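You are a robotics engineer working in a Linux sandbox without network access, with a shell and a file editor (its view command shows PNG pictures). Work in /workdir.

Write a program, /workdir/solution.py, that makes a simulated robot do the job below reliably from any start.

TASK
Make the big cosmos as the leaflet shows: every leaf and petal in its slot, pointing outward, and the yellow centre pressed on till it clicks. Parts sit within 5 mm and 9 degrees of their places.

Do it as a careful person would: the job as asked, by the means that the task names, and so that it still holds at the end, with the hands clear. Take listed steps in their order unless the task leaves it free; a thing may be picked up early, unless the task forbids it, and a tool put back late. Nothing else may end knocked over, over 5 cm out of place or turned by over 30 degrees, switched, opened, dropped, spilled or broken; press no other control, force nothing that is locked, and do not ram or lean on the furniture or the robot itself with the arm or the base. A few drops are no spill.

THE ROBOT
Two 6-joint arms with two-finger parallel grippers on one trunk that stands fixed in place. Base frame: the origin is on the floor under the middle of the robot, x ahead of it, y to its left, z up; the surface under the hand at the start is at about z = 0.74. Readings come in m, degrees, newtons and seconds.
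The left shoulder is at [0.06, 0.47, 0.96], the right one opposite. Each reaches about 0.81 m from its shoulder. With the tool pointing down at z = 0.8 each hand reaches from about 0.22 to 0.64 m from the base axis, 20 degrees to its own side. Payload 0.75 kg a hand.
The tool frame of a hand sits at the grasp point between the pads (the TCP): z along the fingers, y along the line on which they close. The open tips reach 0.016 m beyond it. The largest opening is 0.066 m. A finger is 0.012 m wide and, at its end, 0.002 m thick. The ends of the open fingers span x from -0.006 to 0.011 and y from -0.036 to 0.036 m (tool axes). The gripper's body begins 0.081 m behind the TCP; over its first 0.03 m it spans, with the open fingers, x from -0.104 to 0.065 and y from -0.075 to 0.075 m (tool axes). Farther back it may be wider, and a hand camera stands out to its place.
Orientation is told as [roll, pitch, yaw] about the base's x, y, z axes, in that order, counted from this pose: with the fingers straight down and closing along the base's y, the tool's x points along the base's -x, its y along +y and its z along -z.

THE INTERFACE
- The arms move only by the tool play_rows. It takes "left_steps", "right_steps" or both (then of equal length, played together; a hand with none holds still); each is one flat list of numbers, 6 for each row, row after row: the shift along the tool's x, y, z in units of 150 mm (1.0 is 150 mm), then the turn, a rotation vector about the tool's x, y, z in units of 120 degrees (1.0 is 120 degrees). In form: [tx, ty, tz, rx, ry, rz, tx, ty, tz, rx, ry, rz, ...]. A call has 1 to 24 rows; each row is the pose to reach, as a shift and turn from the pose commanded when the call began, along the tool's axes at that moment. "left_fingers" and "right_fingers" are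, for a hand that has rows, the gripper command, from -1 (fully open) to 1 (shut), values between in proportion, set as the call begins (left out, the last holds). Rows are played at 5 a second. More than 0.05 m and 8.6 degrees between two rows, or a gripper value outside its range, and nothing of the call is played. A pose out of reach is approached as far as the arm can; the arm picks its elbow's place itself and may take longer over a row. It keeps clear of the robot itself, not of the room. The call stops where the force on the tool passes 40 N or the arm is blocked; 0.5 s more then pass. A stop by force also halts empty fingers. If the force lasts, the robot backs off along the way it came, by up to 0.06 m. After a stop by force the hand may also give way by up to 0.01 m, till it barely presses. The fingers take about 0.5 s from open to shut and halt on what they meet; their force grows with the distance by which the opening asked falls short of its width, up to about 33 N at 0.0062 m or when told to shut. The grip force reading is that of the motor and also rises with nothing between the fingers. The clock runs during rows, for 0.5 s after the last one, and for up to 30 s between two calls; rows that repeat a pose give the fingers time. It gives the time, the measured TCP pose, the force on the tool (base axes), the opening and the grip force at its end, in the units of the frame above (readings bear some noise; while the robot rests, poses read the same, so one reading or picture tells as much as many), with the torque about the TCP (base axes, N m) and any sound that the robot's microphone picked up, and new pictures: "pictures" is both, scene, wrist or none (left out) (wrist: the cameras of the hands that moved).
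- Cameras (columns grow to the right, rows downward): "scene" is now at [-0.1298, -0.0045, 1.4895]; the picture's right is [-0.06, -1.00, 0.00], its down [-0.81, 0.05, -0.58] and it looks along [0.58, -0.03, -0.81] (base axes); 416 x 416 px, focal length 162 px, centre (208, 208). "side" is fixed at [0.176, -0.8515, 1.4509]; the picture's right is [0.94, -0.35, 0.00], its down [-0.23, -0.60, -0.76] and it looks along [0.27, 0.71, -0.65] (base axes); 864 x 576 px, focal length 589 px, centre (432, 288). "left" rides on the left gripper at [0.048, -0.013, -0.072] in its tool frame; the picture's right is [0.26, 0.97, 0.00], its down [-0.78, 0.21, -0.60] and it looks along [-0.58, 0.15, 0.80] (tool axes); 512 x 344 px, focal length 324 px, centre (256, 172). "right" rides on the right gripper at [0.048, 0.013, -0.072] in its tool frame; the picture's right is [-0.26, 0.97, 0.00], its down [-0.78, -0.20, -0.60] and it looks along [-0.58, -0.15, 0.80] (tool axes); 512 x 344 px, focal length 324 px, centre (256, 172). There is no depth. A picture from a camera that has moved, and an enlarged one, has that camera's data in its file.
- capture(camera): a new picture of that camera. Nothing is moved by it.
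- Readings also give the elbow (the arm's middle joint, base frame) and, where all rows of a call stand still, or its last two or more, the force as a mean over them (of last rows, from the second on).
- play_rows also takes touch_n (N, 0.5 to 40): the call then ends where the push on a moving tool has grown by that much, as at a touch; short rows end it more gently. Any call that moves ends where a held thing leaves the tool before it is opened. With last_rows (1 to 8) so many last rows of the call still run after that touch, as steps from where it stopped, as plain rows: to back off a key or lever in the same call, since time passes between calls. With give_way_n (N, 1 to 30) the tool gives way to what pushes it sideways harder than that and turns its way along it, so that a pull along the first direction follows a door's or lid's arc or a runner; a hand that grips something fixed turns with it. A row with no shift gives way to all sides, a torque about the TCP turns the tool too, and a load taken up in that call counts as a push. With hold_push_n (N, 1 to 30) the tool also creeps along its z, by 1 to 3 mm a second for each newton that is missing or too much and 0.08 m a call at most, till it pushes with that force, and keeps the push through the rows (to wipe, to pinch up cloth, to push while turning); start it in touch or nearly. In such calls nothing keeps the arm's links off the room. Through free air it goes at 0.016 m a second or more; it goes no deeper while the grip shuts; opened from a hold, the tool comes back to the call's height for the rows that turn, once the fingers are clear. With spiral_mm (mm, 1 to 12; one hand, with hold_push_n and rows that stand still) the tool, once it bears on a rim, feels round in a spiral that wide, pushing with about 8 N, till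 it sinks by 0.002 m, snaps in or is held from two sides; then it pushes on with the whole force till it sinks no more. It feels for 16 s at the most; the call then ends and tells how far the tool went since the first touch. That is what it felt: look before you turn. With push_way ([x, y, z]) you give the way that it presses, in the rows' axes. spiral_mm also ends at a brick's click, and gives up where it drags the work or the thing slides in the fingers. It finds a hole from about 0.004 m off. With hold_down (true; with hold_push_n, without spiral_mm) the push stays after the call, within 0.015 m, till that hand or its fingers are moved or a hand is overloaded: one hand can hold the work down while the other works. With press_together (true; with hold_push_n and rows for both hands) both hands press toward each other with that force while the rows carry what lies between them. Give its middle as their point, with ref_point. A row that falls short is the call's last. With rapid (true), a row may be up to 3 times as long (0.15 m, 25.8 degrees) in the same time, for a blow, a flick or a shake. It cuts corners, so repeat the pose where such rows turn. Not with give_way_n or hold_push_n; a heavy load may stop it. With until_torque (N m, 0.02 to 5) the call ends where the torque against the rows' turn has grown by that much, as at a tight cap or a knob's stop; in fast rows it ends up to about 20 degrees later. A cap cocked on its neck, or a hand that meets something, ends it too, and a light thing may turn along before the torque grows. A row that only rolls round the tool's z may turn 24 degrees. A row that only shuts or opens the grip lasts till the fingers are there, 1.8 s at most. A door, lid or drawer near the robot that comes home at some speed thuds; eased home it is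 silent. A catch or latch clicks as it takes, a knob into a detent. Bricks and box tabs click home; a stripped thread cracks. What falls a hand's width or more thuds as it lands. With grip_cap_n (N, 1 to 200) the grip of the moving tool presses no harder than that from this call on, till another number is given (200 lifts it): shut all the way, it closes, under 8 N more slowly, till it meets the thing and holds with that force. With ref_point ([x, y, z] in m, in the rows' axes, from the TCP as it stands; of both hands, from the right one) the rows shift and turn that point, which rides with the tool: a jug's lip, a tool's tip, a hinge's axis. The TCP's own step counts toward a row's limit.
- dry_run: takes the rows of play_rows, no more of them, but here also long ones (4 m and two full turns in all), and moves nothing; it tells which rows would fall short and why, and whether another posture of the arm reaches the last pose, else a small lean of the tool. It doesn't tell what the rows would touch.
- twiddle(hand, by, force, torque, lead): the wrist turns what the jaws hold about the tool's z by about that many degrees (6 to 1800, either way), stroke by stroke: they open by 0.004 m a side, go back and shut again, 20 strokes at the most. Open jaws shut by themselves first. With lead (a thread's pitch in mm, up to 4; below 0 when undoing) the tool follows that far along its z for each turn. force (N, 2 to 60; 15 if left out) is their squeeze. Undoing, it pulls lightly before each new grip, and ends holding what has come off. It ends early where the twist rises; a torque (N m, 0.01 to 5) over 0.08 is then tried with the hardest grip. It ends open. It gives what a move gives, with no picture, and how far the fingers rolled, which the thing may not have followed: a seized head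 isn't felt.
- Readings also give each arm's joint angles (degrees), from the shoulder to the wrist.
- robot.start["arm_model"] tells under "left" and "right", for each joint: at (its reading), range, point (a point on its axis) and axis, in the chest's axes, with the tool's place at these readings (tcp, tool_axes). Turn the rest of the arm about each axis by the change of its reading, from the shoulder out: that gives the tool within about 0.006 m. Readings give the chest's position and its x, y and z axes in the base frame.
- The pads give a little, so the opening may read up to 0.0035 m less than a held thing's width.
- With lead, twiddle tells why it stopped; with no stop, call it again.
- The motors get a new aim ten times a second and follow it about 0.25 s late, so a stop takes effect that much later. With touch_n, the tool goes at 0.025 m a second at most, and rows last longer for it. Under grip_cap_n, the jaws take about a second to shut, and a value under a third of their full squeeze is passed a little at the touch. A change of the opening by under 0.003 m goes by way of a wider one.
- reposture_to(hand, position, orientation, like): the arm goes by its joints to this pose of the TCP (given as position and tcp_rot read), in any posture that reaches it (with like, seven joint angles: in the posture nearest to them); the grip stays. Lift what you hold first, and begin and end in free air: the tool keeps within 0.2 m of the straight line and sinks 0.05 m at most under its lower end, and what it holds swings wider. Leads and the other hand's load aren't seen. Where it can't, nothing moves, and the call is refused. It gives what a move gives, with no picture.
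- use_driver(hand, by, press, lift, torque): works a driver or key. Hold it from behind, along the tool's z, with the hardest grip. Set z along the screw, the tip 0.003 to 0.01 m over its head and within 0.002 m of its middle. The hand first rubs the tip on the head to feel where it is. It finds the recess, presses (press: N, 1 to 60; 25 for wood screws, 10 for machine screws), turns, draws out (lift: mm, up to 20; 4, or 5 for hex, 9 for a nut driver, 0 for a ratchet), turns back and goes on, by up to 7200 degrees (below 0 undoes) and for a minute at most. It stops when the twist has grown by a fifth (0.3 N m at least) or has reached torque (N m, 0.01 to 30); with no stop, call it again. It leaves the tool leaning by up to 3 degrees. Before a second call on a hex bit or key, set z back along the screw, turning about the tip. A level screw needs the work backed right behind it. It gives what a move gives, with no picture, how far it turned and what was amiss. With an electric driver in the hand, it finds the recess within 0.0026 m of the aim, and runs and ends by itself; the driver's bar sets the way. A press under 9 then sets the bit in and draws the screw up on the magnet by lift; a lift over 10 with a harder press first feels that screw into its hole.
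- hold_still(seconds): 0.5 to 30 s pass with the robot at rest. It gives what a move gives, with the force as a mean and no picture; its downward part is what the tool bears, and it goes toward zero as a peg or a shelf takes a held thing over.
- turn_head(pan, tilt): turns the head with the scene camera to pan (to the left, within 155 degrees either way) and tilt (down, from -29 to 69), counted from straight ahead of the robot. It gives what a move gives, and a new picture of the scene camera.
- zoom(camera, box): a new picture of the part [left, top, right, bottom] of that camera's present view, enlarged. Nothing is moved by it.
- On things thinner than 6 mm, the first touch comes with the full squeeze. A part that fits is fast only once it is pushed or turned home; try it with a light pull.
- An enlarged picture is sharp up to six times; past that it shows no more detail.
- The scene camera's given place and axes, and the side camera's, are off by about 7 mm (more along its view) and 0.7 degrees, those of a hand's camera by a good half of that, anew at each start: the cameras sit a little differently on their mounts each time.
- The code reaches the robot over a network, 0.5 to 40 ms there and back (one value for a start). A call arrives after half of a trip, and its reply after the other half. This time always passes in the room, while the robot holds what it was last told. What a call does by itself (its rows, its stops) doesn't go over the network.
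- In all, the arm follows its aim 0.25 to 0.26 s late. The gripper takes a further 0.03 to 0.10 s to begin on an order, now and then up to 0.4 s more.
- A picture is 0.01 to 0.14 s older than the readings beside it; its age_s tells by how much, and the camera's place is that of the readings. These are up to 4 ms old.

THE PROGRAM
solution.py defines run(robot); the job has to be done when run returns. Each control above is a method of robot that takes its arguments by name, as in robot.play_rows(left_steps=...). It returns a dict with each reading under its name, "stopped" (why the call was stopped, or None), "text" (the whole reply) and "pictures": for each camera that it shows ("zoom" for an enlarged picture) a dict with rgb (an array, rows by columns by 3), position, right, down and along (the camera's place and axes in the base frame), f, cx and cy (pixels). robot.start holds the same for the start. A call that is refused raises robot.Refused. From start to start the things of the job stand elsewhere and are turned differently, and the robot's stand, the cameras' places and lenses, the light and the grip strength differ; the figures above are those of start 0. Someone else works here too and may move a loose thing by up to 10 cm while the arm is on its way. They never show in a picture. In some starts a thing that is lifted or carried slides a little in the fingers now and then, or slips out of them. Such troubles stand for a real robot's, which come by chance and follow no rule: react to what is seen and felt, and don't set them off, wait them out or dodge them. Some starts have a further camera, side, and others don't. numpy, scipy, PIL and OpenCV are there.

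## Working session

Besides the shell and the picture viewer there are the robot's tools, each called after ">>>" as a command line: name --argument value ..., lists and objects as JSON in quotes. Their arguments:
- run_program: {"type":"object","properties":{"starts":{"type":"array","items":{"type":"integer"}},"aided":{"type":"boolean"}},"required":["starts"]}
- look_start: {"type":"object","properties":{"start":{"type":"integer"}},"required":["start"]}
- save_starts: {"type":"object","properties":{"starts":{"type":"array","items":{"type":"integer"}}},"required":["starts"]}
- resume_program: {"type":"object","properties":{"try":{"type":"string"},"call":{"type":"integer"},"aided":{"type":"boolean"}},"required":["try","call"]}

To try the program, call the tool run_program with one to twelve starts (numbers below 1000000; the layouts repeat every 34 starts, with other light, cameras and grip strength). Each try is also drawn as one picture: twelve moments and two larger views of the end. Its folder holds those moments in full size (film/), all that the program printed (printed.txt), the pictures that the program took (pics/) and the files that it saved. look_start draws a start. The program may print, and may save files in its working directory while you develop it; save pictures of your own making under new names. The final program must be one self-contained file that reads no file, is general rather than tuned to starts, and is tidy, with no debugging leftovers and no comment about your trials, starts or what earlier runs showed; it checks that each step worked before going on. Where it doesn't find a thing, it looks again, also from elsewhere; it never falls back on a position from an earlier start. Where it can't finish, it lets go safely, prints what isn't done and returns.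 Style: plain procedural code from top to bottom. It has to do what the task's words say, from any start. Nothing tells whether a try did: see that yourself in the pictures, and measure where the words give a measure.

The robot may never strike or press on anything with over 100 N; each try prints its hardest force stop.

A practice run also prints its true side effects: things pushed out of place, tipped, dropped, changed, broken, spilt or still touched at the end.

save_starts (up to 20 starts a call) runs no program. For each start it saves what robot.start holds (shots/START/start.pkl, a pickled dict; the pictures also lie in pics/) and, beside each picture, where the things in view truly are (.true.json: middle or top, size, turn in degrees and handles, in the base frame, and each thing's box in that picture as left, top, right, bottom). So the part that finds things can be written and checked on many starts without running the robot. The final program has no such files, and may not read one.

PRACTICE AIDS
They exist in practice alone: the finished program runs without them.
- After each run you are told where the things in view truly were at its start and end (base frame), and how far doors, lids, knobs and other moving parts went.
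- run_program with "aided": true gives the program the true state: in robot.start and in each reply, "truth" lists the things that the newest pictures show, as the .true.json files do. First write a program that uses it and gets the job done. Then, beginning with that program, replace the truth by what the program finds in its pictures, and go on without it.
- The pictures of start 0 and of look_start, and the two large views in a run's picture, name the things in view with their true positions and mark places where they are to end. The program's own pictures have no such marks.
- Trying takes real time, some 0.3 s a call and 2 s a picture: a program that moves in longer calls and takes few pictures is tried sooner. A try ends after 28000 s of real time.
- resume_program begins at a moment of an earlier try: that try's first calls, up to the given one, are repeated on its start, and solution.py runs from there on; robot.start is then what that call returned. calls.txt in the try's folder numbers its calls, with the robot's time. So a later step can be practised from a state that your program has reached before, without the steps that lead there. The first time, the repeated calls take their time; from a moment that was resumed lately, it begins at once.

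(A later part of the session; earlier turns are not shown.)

```bash
cd /workdir; cat src/a_geom.py src/b_model.py
```

```text
from types import SimpleNamespace as Record

import cv2
import numpy as np
from scipy import ndimage
from scipy.spatial.transform import Rotation

MM = 0.001
DEG = np.pi / 180
TABLE = 0.74
UP = np.array([0.0, 0.0, 1.0])
DOWN = np.diag([-1.0, 1.0, -1.0, 1.0])
RANDOM = np.random.default_rng(0)


class Trouble(Exception):
    """A step did not go as planned."""


# ---------------------------------------------------------------- poses (4 x 4, stackable)

def shift(x=0.0, y=0.0, z=0.0):
    x, y, z = np.broadcast_arrays(x, y, z)
    T = np.tile(np.eye(4), x.shape + (1, 1))
    T[..., :3, 3] = np.stack([x, y, z], -1)
    return T


def turn(axis, angle):
    i, j = {"x": (1, 2), "y": (2, 0), "z": (0, 1)}[axis]
    T = np.tile(np.eye(4), np.shape(angle) + (1, 1))
    T[..., i, i] = T[..., j, j] = np.cos(angle)
    T[..., j, i], T[..., i, j] = np.sin(angle), -np.sin(angle)
    return T


def inv(T):
    return np.linalg.inv(T)


def carry(T, points):
    """Points (n x 3) as the pose or poses T carry them."""
    return points @ np.swapaxes(T[..., :3, :3], -1, -2) + T[..., None, :3, 3]


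def nudged(T, step):
    """T shifted by step[:3] and turned about its own origin by step[3:], in the outer axes."""
    step = np.asarray(step, float)
    out = np.broadcast_to(T, np.broadcast_shapes(T.shape, step.shape[:-1] + (4, 4))).copy()
    out[..., :3, 3] += step[..., :3]
    if step.shape[-1] == 6:
        out[..., :3, :3] = Rotation.from_rotvec(step[..., 3:]).as_matrix() @ out[..., :3, :3]
    return out


def raised(T, distance):
    return nudged(T, [0, 0, distance])


def drawn_back(T, distance):
    return T @ shift(0, 0, -distance)


def gap(A, B):
    """The step that nudges A onto B."""
    return np.r_[B[:3, 3] - A[:3, 3], Rotation.from_matrix(B[:3, :3] @ A[:3, :3].T).as_rotvec()]


def norm(v):
    return np.linalg.norm(v, axis=-1)


def grid(*axes):
    return [a.ravel() for a in np.meshgrid(*axes, indexing="ij")]


def heading(T):
    """Direction of a part's blade on the table, taken from its crosswise axis."""
    return np.arctan2(-T[..., 0, 1], T[..., 1, 1])


# ---------------------------------------------------------------- arm kinematics

UPPER, BEND, FORE, WRIST = np.hypot(0.0595, 0.3), np.arctan2(0.0595, 0.3), 0.3, 0.1998
JOINT_LOW = np.array([-170, -95, 16, -120, 13, -163]) * DEG
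JOINT_HIGH = np.array([170, 69, 170, 120, 119, 163]) * DEG


def wrist_of(arm, T):
    return T[..., :3, 3] - WRIST * T[..., :3, 2] - arm.shoulder


def arm_frame(wrist):
    """The first three joint angles for a wrist place, and the forearm's axes."""
    elbow = np.arccos(np.clip((norm(wrist) ** 2 - UPPER ** 2 - FORE ** 2) / (2 * UPPER * FORE), -1, 1))
    waist = np.arctan2(wrist[..., 1], wrist[..., 0])
    lift = (np.arctan2(norm(wrist[..., :2]), wrist[..., 2]) - BEND
            - np.arctan2(FORE * np.sin(elbow), UPPER + FORE * np.cos(elbow)))
    return [waist, lift, elbow + BEND], turn("z", waist) @ turn("y", lift + elbow + BEND)


def joints_for(arm, T):
    first, forearm = arm_frame(wrist_of(arm, T))
    M = np.swapaxes(forearm, -1, -2) @ T
    return np.stack(first + [np.arctan2(M[..., 1, 2], M[..., 0, 2]), np.arccos(np.clip(M[..., 2, 2], -1, 1)),
                             np.arctan2(M[..., 2, 1], -M[..., 2, 0])], -1)


def tool_at(arm, wrist, last):
    """The tool's pose for a wrist place and the last three joint angles."""
    T = arm_frame(wrist)[1] @ turn("z", last[..., 0]) @ turn("y", last[..., 1]) @ turn("z", last[..., 2])
    T[..., :3, 3] = arm.shoulder + wrist + WRIST * T[..., :3, 2]
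    return T


def tool_for(arm, q):
    lift, fold = q[..., 1] + BEND, q[..., 1] + q[..., 2]
    radius, z = UPPER * np.sin(lift) + FORE * np.sin(fold), UPPER * np.cos(lift) + FORE * np.cos(fold)
    return tool_at(arm, np.stack([radius * np.cos(q[..., 0]), radius * np.sin(q[..., 0]), z], -1), q[..., 3:])


def reachable(arm, T):
    q = joints_for(arm, T)
    return ((q > JOINT_LOW) & (q < JOINT_HIGH)).all(-1)


# ---------------------------------------------------------------- shapes

def box(xs, ys, zs):
    """All points with these coordinates, which are given in mm."""
    return np.c_[tuple(grid(xs, ys, zs))] * MM


def arc(radius, z, angles):
    c, s = np.cos(angles), np.sin(angles)
    return np.c_[radius * c, radius * s, z + 0 * c], np.c_[-s, c, 0 * c]


def rings(*profile, count=36):
    """Points round the z axis for each (radius, z) in mm."""
    return np.vstack([arc(radius * MM, z * MM, np.arange(count) * 2 * np.pi / count)[0] for radius, z in profile])


def mirrored(points):
    return np.vstack([points, points * [1, -1, 1]])


# A leaf or petal has its origin under its tab, z along the tab and x toward the blade.
HALF_X, HALF_Y, CHAMFER, TAB, COLLAR = 2.9 * MM, 5.9 * MM, 3 * MM, 16 * MM, 29.9 * MM
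RIMS = {  # one half of each blade's rim, in mm
    "large": [(3.1, 6.4, 28.3), (9.1, 8.4, 30.3), (16.2, 12.1, 32.6), (24.5, 17.4, 35.5), (34.8, 24.1, 38.9),
              (42.2, 28.5, 41.3), (50.2, 31.8, 43.6), (56.8, 32.4, 45.2), (62.5, 31.1, 46.1), (71.5, 24.3, 46.3),
              (82.6, 17, 46.5), (83.1, 12.7, 45), (82.6, 8.5, 43.4), (87.8, 0, 44.6)],
    "small": [(3.6, 6.5, 29.7), (6.6, 7.4, 32.3), (12.2, 10.2, 36.9), (16.3, 12.6, 40.1), (20.9, 15.4, 43.6),
              (25, 17.6, 46.6), (29.3, 19.3, 49.4), (33.6, 19.8, 51.9), (37.3, 18.9, 53.6), (45.1, 13.3, 55.1),
              (48.5, 10.7, 55.5), (48.8, 8, 54.4), (48.5, 5.3, 53.5), (51.6, 0, 54.2)],
    "leaf": [(2.2, 6.4, 30.8), (8.5, 12.2, 34.4), (16.9, 16.9, 38.7), (25.8, 19.7, 42.9), (32.9, 20.4, 45.7),
             (39.2, 20, 47.9), (45.4, 18.6, 49.7), (52.3, 16, 51.2), (60.8, 11.7, 52.3), (69, 6.2, 52.5),
             (76.7, 0, 52.5)]}
RIMS = {kind: np.array(rim) * MM for kind, rim in RIMS.items()}
LYING = {"large": 27 * DEG, "small": 47 * DEG, "leaf": 34 * DEG, "centre": 0.0}  # tilt when resting on the table
HEAD = shift(0, 0, COLLAR)

# The yellow centre has its origin in the middle of its flat underside.
CENTRE_R = 18.5 * MM
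DOME = rings((18.5, 0), (18.5, 10.5), (17, 13.5), (13.5, 16), (8, 18), (2, 18.7))

PIECES = {kind: [box((-2.9, 2.9), (-5.9, 5.9), heights) for heights in ((0, 16), (16, 30))]
          + [mirrored(rim[k:k + 2]) for k in range(len(rim) - 1)] for kind, rim in RIMS.items()}
PIECES["centre"] = [DOME]
BODY = {kind: np.vstack([PIECES[kind][0], mirrored(rim), rim * [1, 0, 1]]) for kind, rim in RIMS.items()}
BODY["centre"] = rings((18.5, 0), (17, 14), count=12)

# The stand has its origin in the middle of the green disc's top.
DISC_R, DISC_H, BOSS_R, BOSS_H, PEG_R, PEG_H = 54 * MM, 14 * MM, 8 * MM, 17 * MM, 4 * MM, 29 * MM
BASE_R, BASE_TOP, STAND_H, RACK_H = 75 * MM, -95 * MM, 123 * MM, 20 * MM
BASE, STEM, DISC = rings((75, -123), (75, -95)), rings((8, -95), (8, 29)), rings((54, 0), (54, -14), (10, -30))
SLOT_X, SLOT_Y, DEPTH = 3.3 * MM, 6.3 * MM, 14 * MM
SLOTS = {"leaf": turn("z", np.array([-20, -160]) * DEG) @ shift(66 * MM, 0, BASE_TOP),  # in the leaflet's order
         "large": turn("z", np.arange(0, 360, 45) * DEG) @ shift(45 * MM),
         "small": turn("z", np.arange(18, 360, 72) * DEG) @ shift(25 * MM),
         "centre": shift(0, 0, [BOSS_H + DEPTH])}
SEATS = {kind: slots @ shift(0, 0, -DEPTH) for kind, slots in SLOTS.items()}

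# The hand, in the tool frame. A finger's y counts from its inner face.
PAD = np.array([3.4, 0, 17]) * MM  # between the fingertips
FINGER = np.vstack([box((-1.5, 8.5), (0, 2.5), (17.4,)), box((-24, 22), (6, 28), (-45,)),
                    box((-24, 22), (8, 36), (-62,))])
FINGERTIP = np.vstack([box((-1.5, 8.5), (0, 2.5), (17,)), box((-5, 10.5), (1, 7), (7,)),
                       box((-9, 13), (2, 12), (-5,)), box((-14, 1, 16), (3, 18), (-20,))])
HAND = np.vstack([box((-20, 0, 22), (-38, -15, 15, 38), (-40,)), box((-20, 27), np.linspace(-75, 75, 7), (-68,)),
                  box((-20, 27), (-75, 75), (-100,)), box((-114, -88, -62, -40), (-22, 0, 22), (-90,)),
                  box((-114,), (-22, 0, 22), (-135,)), box((48, 68), (-26, 0, 26), (-68,)),
                  box((68,), (-26, 0, 26), (-94,)), rings((42, -150), (42, -220), count=8)])


def segments(pieces):
    """Sample points and their tangents along straight pieces (from, to, count)."""
    points, tangents = [], []
    for a, b, count in pieces:
        a, b = np.array(a), np.array(b)
        points.append(a + np.outer((np.arange(count) + 0.5) / count * 0.9 + 0.05, b - a))
        tangents.append(np.tile((b - a) / norm(b - a), (count, 1)))
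    return np.vstack(points), np.vstack(tangents)


def finger_edges(opening):
    corners = np.array([(7.96, 0.24, 17.38), (-1.23, 0.1, 17.13), (-12.17, 3.08, -14),
                        (8.58, 2.48, 16.59), (14.88, 15.42, -14)]) * MM + [0, opening / 2, 0]
    return segments([(c[i], c[j], count) for c in (corners, corners * [1, -1, 1])
                     for i, j, count in ((0, 1, 4), (1, 2, 12), (3, 4, 10))])


def silhouette(points, eye):
    """The outline of a convex body from the place eye."""
    rays = (points - eye) @ np.linalg.svd(eye[None])[2].T
    outline = points[cv2.convexHull((rays[:, 1:] / rays[:, :1]).astype("f4"), returnPoints=False)[:, 0]]
    return segments([(a, b, 1 + int(norm(b - a) / 0.004)) for a, b in zip(outline, np.roll(outline, 1, 0))])


def part_edges(kind, eye, with_tab=True):
    """The edges of a part that show from the place eye."""
    if kind == "centre":
        return silhouette(DOME, eye)
    corners = [(HALF_X, HALF_Y), (-HALF_X, HALF_Y), (-HALF_X, -HALF_Y), (HALF_X, -HALF_Y)]
    facing = [eye[1] > HALF_Y, eye[0] < -HALF_X, eye[1] < -HALF_Y, eye[0] > HALF_X]
    pieces = []
    for i, (c, d) in enumerate(zip(corners, corners[1:] + corners[:1])):
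        if facing[i] != facing[i - 1]:
            pieces.append(((*c, TAB + MM), (*c, COLLAR - MM), 6))
            if with_tab:
                pieces.append(((*c, CHAMFER + MM), (*c, TAB - MM), 6))
        if facing[i]:
            pieces.append(((*c, TAB), (*d, TAB), 5))
            if with_tab:
                pieces.append(((*c, CHAMFER), (*d, CHAMFER), 5))
        elif i != 3:
            pieces.append(((*c, COLLAR), (*d, COLLAR), 4))
    rim = RIMS[kind]
    points, tangents = segments(pieces)
    slope, level = np.polyfit(rim[:-2, 0], rim[:-2, 2], 1)
    under, over = (p @ [-slope, 0, 1] - level for p in (points, eye))
    x, y, _ = (points + (eye - points) * (under / (under - over))[:, None]).T
    seen = (under * over > 0) | (abs(y) > np.interp(x, rim[:, 0], rim[:, 1], -1, -1) + MM)
    outline = segments([(a, b, 3) for half in (rim, rim * [1, -1, 1]) for a, b in zip(half, half[1:])])
    return np.vstack([points[seen], outline[0]]), np.vstack([tangents[seen], outline[1]])


def blade_points(kind, across, wider=0.0):
    rim = RIMS[kind][1:-1] + [0, wider, 0]
    return np.vstack([rim * [1, share, 1] for share in across])


INSIDE = {kind: blade_points(kind, (-0.8, -0.3, 0.3, 0.8)) for kind in RIMS}
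AROUND = {kind: np.vstack([blade_points(kind, (1, -1), 5 * MM), rim[-1] + box((5,), (-8, 0, 8), (0,))])
          for kind, rim in RIMS.items()}
INSIDE["centre"], AROUND["centre"] = rings((6, 9), (15, 9), count=12), rings((27, 9), count=24)
MIDDLE = {kind: points.mean(0) for kind, points in INSIDE.items()}


def slot_edges(slots):
    points, tangents = segments(
        [((s * SLOT_X, -4.5 * MM, 0), (s * SLOT_X, 4.5 * MM, 0), 5) for s in (1, -1)]
        + [((-2 * MM, s * SLOT_Y, 0), (2 * MM, s * SLOT_Y, 0), 3) for s in (1, -1)])
    return carry(slots, points).reshape(-1, 3), (tangents @ np.swapaxes(slots[:, :3, :3], 1, 2)).reshape(-1, 3)


def pieces_at(kind, T):
    return [carry(T, piece) for piece in PIECES[kind]]


def seated_pieces(stand, filled):
    return [piece for kind in SEATS for seat in SEATS[kind][filled[kind]] for piece in pieces_at(kind, stand @ seat)]
```

```bash
cd /workdir; cat src/c_vision.py
```

```text
# ---------------------------------------------------------------- pictures

def soft(x):
    return 0.5 + 0.5 * np.tanh(x)


def tint_of(rgb):
    """A camera's colour cast, from a picture that shows mostly the grey table."""
    pixels = np.log(rgb[::3, ::3].reshape(-1, 3) + 6.0)
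    pixels, tint = pixels[pixels.mean(1) > 4.1], np.zeros(3)
    for spread in (0.35, 0.15, 0.08):
        tint = np.median(pixels[np.ptp(pixels - tint, axis=1) < spread], axis=0)
    return tint - tint.mean()


def make_view(picture, tint):
    """A picture with its camera's pose, and its colours as logarithms relative to the grey table."""
    u, _, v = np.linalg.svd(np.c_[picture["right"], picture["down"], picture["along"]])
    T = shift(*picture["position"])
    T[:3, :3] = u @ v
    rgb = cv2.GaussianBlur(picture["rgb"].astype("f4"), (0, 0), 0.7)
    log = (np.log(rgb + 6) - tint).astype("f4")
    light = log.mean(2)
    table = np.median(np.r_[light[(np.ptp(log, axis=2) < 0.08) & (light > 4.1)], np.full(300, 5.0)])
    return Record(T=T, f=picture["f"], centre=np.array([picture["cx"], picture["cy"]]), rgb=rgb,
                  red=log[..., 0] - log[..., 1], blue=log[..., 2] - log[..., 1], light=light - np.float32(table),
                  clear=np.ones_like(light), colours={}, masked={}, tool=None)


def project(view, points):
    q = (points - view.T[:3, 3]) @ view.T[:3, :3]
    return q[..., :2] / np.maximum(q[..., 2:], 0.01) * view.f + view.centre


def cast(view, pixels, z):
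    """Where the rays of these pixels meet the height z."""
    rays = np.c_[(pixels - view.centre) / view.f, np.ones(len(pixels))] @ view.T[:3, :3].T
    return view.T[:3, 3] + rays * ((z - view.T[2, 3]) / np.minimum(rays[:, 2], -0.05))[:, None]


def sample(image, pixels, outside=0.0):
    flat = (pixels.reshape(-1, 2) - 0.5).astype("f4")
    count = len(flat)
    flat = np.vstack([flat, np.zeros((-count % 1024 + 1024, 2), "f4")]).reshape(-1, 1024, 2)
    out = cv2.remap(image, flat, None, cv2.INTER_LINEAR, borderMode=cv2.BORDER_CONSTANT, borderValue=(outside,) * 3)
    return out.reshape(-1, *image.shape[2:])[:count].reshape(pixels.shape[:-1] + image.shape[2:])


def blot(view, image, pieces, margin):
    """A copy of the image with these convex pieces blacked out, and a margin (pixels) round them."""
    image = image.copy()
    for piece in pieces:
        hull = cv2.convexHull(np.clip(project(view, piece), -9000, 9000).astype("i4"))
        cv2.fillConvexPoly(image, hull, 0)
        cv2.polylines(image, [hull], True, 0, 2 * margin + 1)
    return image


def hide(view, pieces, margin=1):
    """The view with all that these pieces cover marked as telling nothing."""
    return Record(**{**vars(view), "clear": blot(view, view.clear, pieces, margin), "masked": {}})


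def in_sight(view, points):
    return sample(view.clear, project(view, points)) > 0.7


def wide_blur(image):
    small = cv2.resize(image.astype("f4"), None, fx=1 / 8, fy=1 / 8, interpolation=cv2.INTER_AREA)
    return cv2.resize(cv2.GaussianBlur(small, (0, 0), 4), image.shape[::-1])


def colour(view, name):
    """How well each pixel fits a material, from 0 to 1."""
    if name not in view.colours:
        red, blue, light = view.red, view.blue, view.light
        if name == "large":
            fit = soft((red - 0.19) / 0.04) * soft((blue - 0.1 * red + 0.07) / 0.05) * soft((light + 1.5) / 0.2)
        elif name == "leaf":
            fit = soft((-red - 0.14) / 0.05) * soft((-blue - 0.2) / 0.08)
        elif name == "disc":
            fit = soft((0.13 - abs(red + 0.2)) / 0.03) * soft((-blue - 0.25) / 0.06) * soft((light + 0.85) / 0.1)
        elif name == "stem":
            fit = colour(view, "leaf") * soft((-light - 0.75) / 0.15)
        elif name == "wood":
            fit = soft((red - 0.12) / 0.04) * soft((-blue - 0.2) / 0.05) * soft((blue + 1.0) / 0.1)
        elif name == "centre":
            fit = soft((red - 0.14) / 0.05) * soft((0.55 - red) / 0.05) * soft((-blue - 0.95) / 0.15)
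        elif name == "pale":
            fit = soft((0.11 - abs(red)) / 0.03) * soft((-blue - 0.17) / 0.05) * soft((blue + 0.75) / 0.1)
        elif name == "grey":
            fit = soft((0.1 - abs(red)) / 0.03) * soft((0.11 - abs(blue)) / 0.03) * soft((light + 1.0) / 0.1)
        elif name == "cream":
            fit = soft((red - blue - 0.1) / 0.02) * soft((0.26 - red + blue) / 0.02) * soft((light + 0.8) / 0.1)
        elif name == "light":
            fit = np.clip(light, -1.5, 0)
        else:
            ground = np.zeros_like(light)
            for _ in range(2):
                table = colour(view, "grey") * (light < ground + 0.2)
                ground = wide_blur(table * light) / (wide_blur(table) + 0.02)
            fit = soft((light - ground - 0.17) / 0.06) * soft((0.12 - abs(red)) / 0.03) * soft((blue + 0.6) / 0.1)
        view.colours[name] = fit.astype("f4")
    return view.colours[name]


def share(view, name, poses, points):
    """For each pose, the share of these points that shows a material. Hidden points count for little."""
    if name not in view.masked:
        view.masked[name] = np.dstack([colour(view, name) * view.clear, view.clear])
    fit, seen = np.moveaxis(sample(view.masked[name], project(view, carry(poses, points))).mean(-2), -1, 0)
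    return fit / (0.25 + 0.75 * seen)


# ---------------------------------------------------------------- fitting a shape to a picture

def spread_of(mm, degrees):
    return np.r_[np.broadcast_to(mm, 3) * MM, np.broadcast_to(degrees, 3) * DEG]


def polish(score, T, spread, rounds=7, count=160):
    """Climb score(poses) from the pose T by ever smaller random steps."""
    for k in range(rounds):
        steps = RANDOM.normal(size=(count, 6)) * spread * 0.72 ** k
        steps[0] = 0
        poses = nudged(T, steps)
        scores = score(poses)
        T = poses[scores.argmax()]
    return T, float(scores.max())


def find_edges(view, points, tangents, reach):
    """For each point, the strongest edge across its tangent within reach (pixels)."""
    def change(values):
        step = values[:, 8:] - values[:, :-8]
        return np.nan_to_num(norm(step - 0.7 * step.mean(-1, keepdims=True)))

    at = project(view, points)
    along = project(view, points + 1e-4 * tangents) - at
    normal = along[:, ::-1] * [1, -1] / (norm(along)[:, None] + 1e-12)
    steps = np.arange(-4 * np.ceil(reach) - 12, 4 * np.ceil(reach) + 13) / 4
    across = at[:, None] + normal[:, None] * steps[:, None]
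    profile = sample(view.rgb, across, np.nan)
    strength, steps, rows = change(np.log(profile + 8)), steps[4:-4], np.arange(len(at))
    peak = (strength[:, 5:-5] >= strength[:, 6:-4]) & (strength[:, 5:-5] >= strength[:, 4:-6])
    peak &= sample(view.clear, across[:, 9:-9]) > 0.7
    best = (peak * np.sqrt(strength[:, 5:-5]) * np.exp(-0.5 * (steps[5:-5] / reach) ** 2)).argmax(1) + 5
    near = best[:, None] + np.arange(-5, 6)
    slope = change(profile)[rows[:, None], near]
    weight = np.maximum(slope - 0.75 * slope.max(1, keepdims=True), 0) + 1e-9
    offset = (weight * steps[near]).sum(1) / weight.sum(1)
    found = peak[rows, best - 5] & (strength[rows, best] > 0.035) & np.isfinite(profile).all((1, 2))
    return at + normal * offset[:, None], normal, found


def fit_edges(views, edges, T, spread, reaches):
    """Move the pose T till its edges(eye) lie on edges of the pictures.

    spread tells how far it may move along and about its own axes, reaches how far (mm) each round looks.
    Gives the pose and the share of the edge points in sight that were met.
    """
    prior, met = T, 0.0
    for reach in reaches:
        matches = []
        for view in views:
            points, tangents = edges((inv(T) @ view.T)[:3, 3])
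            seen = in_sight(view, carry(T, points))
            if seen.any():
                points, tangents = points[seen], tangents[seen] @ T[:3, :3].T
                pixels = np.clip(reach * MM * view.f / np.median(norm(carry(T, points) - view.T[:3, 3])), 1.5, 60)
                matches.append((view, points, *find_edges(view, carry(T, points), tangents, pixels), pixels / 3))
        if not matches:
            return T, 0.0
        for _ in range(3):
            tries = T @ nudged(np.eye(4), np.vstack([np.zeros(6), 1e-5 * np.eye(6)]))
            miss = np.hstack([((project(view, carry(tries, points)) - target) * normal).sum(-1) / noise + 1e3 * ~found
                              for view, points, target, normal, found, noise in matches])
            slope = (miss[1:] - miss[0]) / 1e-5
            weight = (miss[0] < 500) / (1 + miss[0] ** 2) ** 1.5
            pull = np.diag(1 / spread ** 2)
            step = np.linalg.solve((slope * weight) @ slope.T + pull,
                                   pull @ gap(np.eye(4), inv(T) @ prior) - (slope * weight) @ miss[0])
            T = T @ nudged(np.eye(4), step)
        met = float((abs(miss[0]) < 1.5).sum() / max(miss.shape[1], 25))
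    return T, met


# ---------------------------------------------------------------- finding the parts

STALK = {"large": "large", "small": "pale", "leaf": "stem"}


def part_score(view, kind, poses):
    """How well the colours of the picture fit a part at each of these poses (about 1 at best)."""
    blade = share(view, kind, poses, INSIDE[kind]) - 0.8 * share(view, kind, poses, AROUND[kind])
    if kind == "centre":
        return blade - share(view, "small", poses, rings((21, 9), count=24))
    collar, beside = box((0,), (-3, 3), (18, 23, 28)), box((0,), (-10, 10), (8, 16, 24))
    stalk = share(view, STALK[kind], poses, collar) - share(view, STALK[kind], poses, beside)
    return 0.75 * blade + 0.25 * stalk + 0.1 * share(view, "wood", poses, collar - [0, 0, 15 * MM])


def on_ground(kind, poses, level=TABLE):
    """The poses raised or lowered till the part touches that level."""
    lowest = carry(poses, BODY[kind])[..., 2].min(-1)
    return shift(0, 0, level - lowest) @ poses


def resting_poses(kind, tumbled):
    """How a part rests: upright in a rack, lying flat or partly on a rack, or after a fall on its back or side."""
    if kind == "centre":
        return shift(0, 0, TABLE + np.array([0, RACK_H]))
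    tilts = np.array([4 * DEG, *(LYING[kind] + np.array([0, -13, 12, 0]) * DEG)])
    poses = shift(0, 0, TABLE + np.array([6, 2, 2, 21, 22]) * MM) @ turn("y", tilts)
    fallen = [turn("y", np.pi + 0.65 * LYING[kind]), *(turn("y", 0.3) @ turn("x", np.array([65, -65]) * DEG))]
    return np.concatenate([poses, on_ground(kind, np.array(fallen))]) if tumbled else poses


def find_parts(view, kind, most, tumbled, near=None, within=np.inf):
    """The poses that fit a part of this kind best, with their scores. What one explains is wiped for the next."""
    view = Record(**{**vars(view), "colours": {**view.colours, kind: colour(view, kind)}, "masked": {}})
    pixels = np.argwhere((colour(view, kind) * view.clear)[::2, ::2] > 0.6)[:, ::-1] * 2 + 0.5
    spins = turn("z", np.arange(0, 360, 360 if kind == "centre" else 15) * DEG)
    middle, poses = shift(*MIDDLE[kind]), []
    for rest in resting_poses(kind, tumbled) @ middle:
        places = np.unique(np.round(cast(view, pixels, rest[2, 3])[:, :2] / 0.008), axis=0) * 0.008
        keep = (places[:, 0] > 0.2) & (places[:, 0] < 0.8) & (abs(places[:, 1]) < 0.72)
        places = places[keep if near is None else norm(places - near[:2]) < within]
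        poses.append((shift(places[:, :1], places[:, 1:]) @ spins @ shift(*-rest[:2, 3]) @ rest).reshape(-1, 4, 4))
    poses, found = np.concatenate(poses), []

    def score(T):
        return part_score(view, kind, T @ inv(middle)) - 0.04 * (T[:, 2, 2] < 0.45)

    scores = np.hstack([score(chunk) for chunk in np.array_split(poses, len(poses) // 8000 + 1)])
    while len(found) < most and scores.max(initial=0) > 0.3:
        distance = norm((poses - poses[scores.argmax()])[:, :3, 3])
        left, tries = np.where(distance < 0.035, scores, -1), []
        while len(tries) < 6 and left.max() > max(0.25, scores.max() - 0.3):
            first = poses[left.argmax()]
            T, fit = polish(score, first, spread_of((3, 3, 1), 0 if kind == "centre" else (3, 3, 7)))
            T, met = fit_part([view], kind, T @ inv(middle), spread_of(2, 3), (2.5, 1.5, 0.8))
            tries.append((T, 0.7 * fit + 0.3 * met))
            left[norm((poses - first)[:, :3, 0]) < 0.4] = -1
        found.append(max(tries, key=lambda t: t[1]))
        view.colours[kind], view.masked = blot(view, colour(view, kind), pieces_at(kind, found[-1][0]), 2), {}
        around = (distance < 0.09) & (scores > 0.25)
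        scores[around] = np.minimum(scores[around], score(poses[around]))
        scores[distance < 0.01] = -1
    return sorted(found, key=lambda t: -t[1])


def fit_part(views, kind, T, spread, reaches=(3, 2, 1.2, 0.8, 0.6), with_tab=True):
    def edges(eye):
        points, tangents = part_edges(kind, eye + pivot[:3, 3], with_tab)
        return points - pivot[:3, 3], tangents

    pivot = np.eye(4) if kind == "centre" else HEAD
    T, met = fit_edges(views, edges, T @ pivot, spread * (np.repeat([1, 0.3], 3) if kind == "centre" else 1), reaches)
    return T @ inv(pivot), met


# ---------------------------------------------------------------- finding the stand

def empty_slots(filled, kinds=("leaf", "large", "small")):
    return np.concatenate([SLOTS[kind][~filled[kind]] for kind in kinds])


def stand_edges(filled, eye):
    toward = np.arctan2(eye[1], eye[0])
    outlines = [slot_edges(empty_slots(filled)), arc(DISC_R, 0, np.arange(0, 360, 6) * DEG),
                arc(BASE_R, BASE_TOP, toward + np.arange(0, 360, 6) * DEG),
                arc(BOSS_R, BASE_TOP, toward + np.arange(-60, 61, 20) * DEG)]
    for radius, low, high, count in ((BOSS_R, 3 * MM, BOSS_H - 2 * MM, 5), (PEG_R, BOSS_H + 2 * MM, PEG_H - 3 * MM, 5),
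                                     (BOSS_R, BASE_TOP + 2 * MM, -40 * MM, 12)):
        tangent = np.arccos(min(radius / norm(eye[:2]), 1))
        outlines.append(segments([((radius * np.cos(a), radius * np.sin(a), low),
                                   (radius * np.cos(a), radius * np.sin(a), high), count)
                                  for a in (toward - tangent, toward + tangent)]))
    points, tangents = (np.vstack(part) for part in zip(*outlines))
    through = points + (eye - points) * (points[:, 2:] + DISC_H / 2) / (points[:, 2:] - eye[2])
    under_disc = (points[:, 2] < -MM) & (norm(through[:, :2]) < DISC_R + 12 * MM)
    near_rim = (norm(points[:, :2]) > BASE_R - MM) & (points[:, :2] @ eye[:2] > BASE_R ** 2)
    seen = ~under_disc & ~near_rim & ((points[:, 2] < -MM) | (eye[2] > 0.01))
    return points[seen], tangents[seen]


def fit_stand(views, T, filled, spread, reaches):
    views = [hide(view, seated_pieces(T, filled), int(view.f / 150)) for view in views]
    return fit_edges(views, lambda eye: stand_edges(filled, eye), T, spread, reaches)


def disc_score(view, poses):
    return (share(view, "disc", poses, rings((35, 0), (51, 0), (51, -14), count=24))
            - share(view, "disc", poses, rings((63, -7), count=24)))


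def stand_score(view, poses, filled):
    """How well the picture fits the disc, its empty slots and the petals in the others."""
    def at(slots, points):
        return carry(slots, points).reshape(-1, 3)

    score = disc_score(view, poses)
    for kind in RIMS:
        empty, seats = SLOTS[kind][~filled[kind]], SEATS[kind][filled[kind]]
        if len(empty):
            score += 0.1 * len(empty) * (share(view, "light", poses, at(empty, box((0,), (-9, 9), (0,))))
                                         - share(view, "light", poses, at(empty, box((0,), (-4, 0, 4), (0,)))))
        if len(seats):
            score += 0.12 * len(seats) * (share(view, kind, poses, at(seats, INSIDE[kind][::3]))
                                          - share(view, kind, poses, at(seats, AROUND[kind][::3])))
    return score


def track_stand(view, T, filled):
    """The stand's pose and score, looking only near the pose T."""
    return max((polish(lambda poses: stand_score(view, poses, filled), T, spread_of(mm, (1.5, 1.5, 2.5)), 8, 250)
                for mm in (3, 8)), key=lambda t: t[1])


def find_stand(view, filled):
    """The stand's pose and score, looking everywhere."""
    pixels = np.argwhere(colour(view, "disc")[::2, ::2] > 0.6)[:, ::-1] * 2 + 0.5
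    places = np.unique(np.round(cast(view, pixels, TABLE + STAND_H)[:, :2] / 0.004), axis=0) * 0.004
    places = places[(places[:, 0] > 0.2) & (places[:, 0] < 0.8)]
    if not len(places):
        return None, 0.0
    poses = shift(*places.T, TABLE + STAND_H)
    rough = disc_score(view, poses) + filled["large"].mean() * share(view, "large", poses, rings((100, 28)))
    x, y, yaw = grid(np.arange(-3, 4) * 3 * MM, np.arange(-3, 4) * 3 * MM, np.arange(0, 360, 3) * DEG)
    poses = poses[rough.argmax()] @ shift(x, y) @ turn("z", yaw)
    scores, tries = stand_score(view, poses, filled), []
    for _ in range(6):
        tries.append(polish(lambda T: stand_score(view, T, filled), poses[scores.argmax()], spread_of(2, 1.5)))
        scores[np.cos(yaw - yaw[scores.argmax()]) > 0.95] = -9
    return max(tries, key=lambda t: t[1])
```

```bash
cd /workdir; cat src/d_motion.py
```

```text
# ---------------------------------------------------------------- moving the arms

REACH = 0.601
SAFE_HEIGHT = 0.94
SAG = np.array([0, -0.8, 0.8, 0, -1.2, 0]) * DEG  # how far the aim lies from a joint that only bears its load
DRAG = np.array([0.17, 0.68, 0.47, 0.17, 0.22, 0.25]) * DEG  # how much farther to keep it moving against friction


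def told(arm):
    roll, pitch, yaw = np.array(arm.reply[arm.name + "_tcp_rot"]) * DEG
    return shift(*arm.reply[arm.name + "_position"]) @ turn("z", yaw) @ turn("y", pitch) @ turn("x", roll) @ DOWN


def twisted(arm, T, sign=1):
    """The pose T turned about the TCP by what the wrist's joints are off, or back."""
    out = tool_for(arm, joints_for(arm, T) + sign * arm.twist)
    out[..., :3, 3] = T[..., :3, 3]
    return out


def reading(arm):
    return twisted(arm, told(arm))


def opening_of(arm):
    return arm.reply[arm.name + "_opening"]


def make_arm(robot, name):
    """An arm, with its camera's place mended by how the fingers show in its picture."""
    side, picture = 1 if name == "left" else -1, robot.start["pictures"][name]
    arm = Record(robot=robot, name=name, side=side, shoulder=np.array([0.06, 0.47 * side, 0.96]), reply=robot.start,
                 sag=SAG, twist=np.zeros(6), tuned=False, offset=np.zeros(3), tint=tint_of(picture["rgb"]),
                 kind=None, held=None, stand=None, parked=False)
    arm.aim = shift(*told(arm)[:3, 3]) @ DOWN
    view = make_view(picture, arm.tint)
    given = view.T = inv(told(arm)) @ view.T
    view.rgb = np.clip(view.rgb.mean(2), 35, 110)[..., None].repeat(3, 2)
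    tool, _ = fit_edges([view], lambda eye: finger_edges(opening_of(arm)), np.eye(4), spread_of(3, 0.3),
                        (9, 8, 5, 3, 1.5, 1, 0.6, 0.6))
    arm.mount = inv(tool) @ given
    return arm


def line(A, B, stride, degrees=6):
    step = gap(A, B)
    count = int(max(norm(step[:3]) / stride, norm(step[3:]) / (degrees * DEG))) + 1
    return list(nudged(A, np.outer(np.arange(1, count + 1) / count, step)))


def find_aim(arm):
    """After the robot has changed the motors' aim by itself, take it to be where the tool rests."""
    arm.aim = tool_for(arm, joints_for(arm, told(arm)) + arm.sag * (not arm.reply["stopped"]))


def play(arm, aims, opening=None):
    """Aim the motors at these poses in turn. Any stop is trouble."""
    fingers = {} if opening is None else {arm.name + "_fingers": float(np.clip(1 - opening / 0.033, -1, 1))}
    arm.parked = False
    while aims:
        aims = [row for A, B in zip([arm.aim, *aims], aims) for row in line(A, B, 0.049, 8.5)]
        rows = [gap(np.eye(4), inv(arm.aim) @ T) / np.repeat([0.15, 120 * DEG], 3) for T in aims[:24]]
        arm.reply = arm.robot.play_rows(**{arm.name + "_steps": np.ravel(rows).tolist()}, **fingers)
        arm.aim, aims = aims[len(rows) - 1], aims[24:]
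        if arm.reply["stopped"] or "out of reach" in arm.reply["text"]:
            find_aim(arm)
        if arm.reply["stopped"]:
            raise Trouble(f"the {arm.name} arm was stopped: {arm.reply['stopped']}")


def grip(arm, opening):
    play(arm, [arm.aim] * 2, opening)
    return opening_of(arm)


def drive(arm, path, gain=0.0, opening=None):
    """Take the joints through these angles against sag and friction, and learn that share of what they miss."""
    start = joints_for(arm, told(arm))
    moving = (abs(path - start) > 0.07 * DEG).any(0)
    path = np.where(moving, path, start)
    aims = path + arm.sag + DRAG * np.sign(np.diff([start, *path], axis=0))
    play(arm, list(tool_for(arm, aims)), opening)
    if gain and "out of reach" not in arm.reply["text"]:
        sag = arm.sag + gain * (path[-1] - joints_for(arm, told(arm)))
        arm.sag = np.clip(sag, SAG - DEG, SAG + DEG)
        arm.aim = tool_for(arm, joints_for(arm, arm.aim) + arm.sag - sag)  # the rest is no sag but a drifted aim


def within_reach(arm, T):
    """What the motors must read for the pose T, leaned about the fingertips as far as the arm's length asks for."""
    T = twisted(arm, T, -1)
    for _ in range(4):
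        wrist = wrist_of(arm, T)
        axis = np.cross(T[:3, 2], wrist / norm(wrist))
        excess = max(norm(wrist) - REACH, 0)
        T = nudged(T @ shift(*PAD), np.r_[0, 0, 0, axis * excess / 0.217 / max(axis @ axis, 0.1)]) @ shift(*-PAD)
    return T


def glide(arm, T, gain=0.0, stride=0.02, opening=None):
    """Go straight to T. Gives how far off the fingertips are."""
    drive(arm, joints_for(arm, np.array(line(told(arm), within_reach(arm, T), stride))), gain, opening)
    return norm((reading(arm) - T)[:3] @ np.r_[PAD, 1])


def relax(arm):
    """Stop pressing, without moving."""
    drive(arm, joints_for(arm, told(arm))[None])


def sink_onto(arm, point, target, beyond):
    """Take a point of the tool through a target just under it, and that far beyond.

    The large joints move only in jerks, so the wrist takes aim first and then the shoulder alone moves.
    """
    for _ in range(6):
        q = joints_for(arm, told(arm))
        places = carry(twisted(arm, tool_for(arm, q + 1e-4 * np.eye(6)[[1, 3, 4]])), point[None])[:, 0]
        here = carry(twisted(arm, tool_for(arm, q)), point[None])[0]
        slopes = (places - here).T / 1e-4
        shoulder, roll, bend = np.clip(np.linalg.solve(slopes, target - here), -4 * DEG, 4 * DEG)
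        if norm(slopes[:, 1:] @ [roll, bend]) < 0.6 * MM:
            break
        drive(arm, q + [[0, 0, 0, roll, bend, -roll * np.cos(q[4])]], 0.5)
    step = np.eye(6)[1] * (shoulder - beyond / slopes[2, 0])
    drive(arm, joints_for(arm, told(arm)) + np.outer([0.5, 1], step))


def travel(arm, T, height=SAFE_HEIGHT, opening=None):
    """Go up, across with the hand and its load above that height, and down to T."""
    ends = np.stack([told(arm), within_reach(arm, T)])
    wrists, q = wrist_of(arm, ends), joints_for(arm, ends)
    share = np.linspace(0, 1, 120)[:, None]
    waist, radius, z = (np.c_[q[:, 0], norm(wrists[:, :2]), wrists[:, 2]].T @ np.c_[1 - share, share].T)
    last = (1 - share) * q[0, 3:] + share * q[1, 3:]

    def poses(waist, radius, z, last):
        radius = np.minimum(radius, np.sqrt(max(REACH, *norm(wrists)) ** 2 - z ** 2))
        return tool_at(arm, np.c_[radius * np.cos(waist), radius * np.sin(waist), z], last)

    points = np.vstack([HAND, box((3,), (-36, 36), (17,))] + ([carry(arm.held, BODY[arm.kind])] if arm.kind else []))
    lowest = carry(poses(waist, radius, z, last), points)[..., 2].min(1)
    high = poses(waist, radius, z + np.maximum(height - lowest, 0), last)
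    rows = [ends[0]]
    for leg in (high[:1], high, ends[1:]):
        for pose, following in zip(leg, [*leg[1:], None]):
            step = None if following is None else gap(rows[-1], following)
            if step is None or norm(step[:3]) > 0.04 or norm(step[3:]) > 7.8 * DEG:
                rows += line(rows[-1], pose, 0.042, 8) if norm(gap(rows[-1], pose)) > 1e-4 else []
    last_row = rows.pop()
    rows += [nudged(last_row, 0.2 * gap(last_row, rows[-1])), last_row] if rows else [last_row]
    drive(arm, joints_for(arm, np.array(rows)), 0.7, opening)
    if norm((told(arm) - ends[1])[:3, 3]) > 0.04:
        raise Trouble(f"the {arm.name} arm did not get where it was sent")


def look(arm, point=None, half=None):
    """A view from the hand's camera, enlarged to show that far (half) round a point if one is given."""
    if point is None:
        picture = arm.robot.capture(camera=arm.name)["pictures"][arm.name]
    else:
        lens = arm.robot.start["pictures"][arm.name]
        camera = Record(T=reading(arm) @ arm.mount, f=lens["f"], centre=np.array([lens["cx"], lens["cy"]]))
        size = np.array(lens["rgb"].shape[1::-1]) / 2
        reach = size * np.clip(half * camera.f / norm(point - camera.T[:3, 3]) / size[1], 1 / 6, 1)
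        middle = np.clip(project(camera, point), reach, 2 * size - reach)
        picture = arm.robot.zoom(camera=arm.name, box=np.r_[middle - reach, middle + reach].tolist())["pictures"]["zoom"]
    view = make_view(picture, arm.tint)
    view.tool = reading(arm)
    view.T = view.tool @ arm.mount
    fingers = [carry(view.tool, (FINGER + [0, opening_of(arm) / 2, 0]) * [1, side, 1]) for side in (1, -1)]
    return hide(view, fingers, int(view.f / 130))


def park(arm):
    if not arm.parked:
        travel(arm, shift(*arm.shoulder) @ turn("z", 40 * DEG * arm.side) @ shift(0.3, 0, 0.03) @ DOWN)
        arm.parked = True
```

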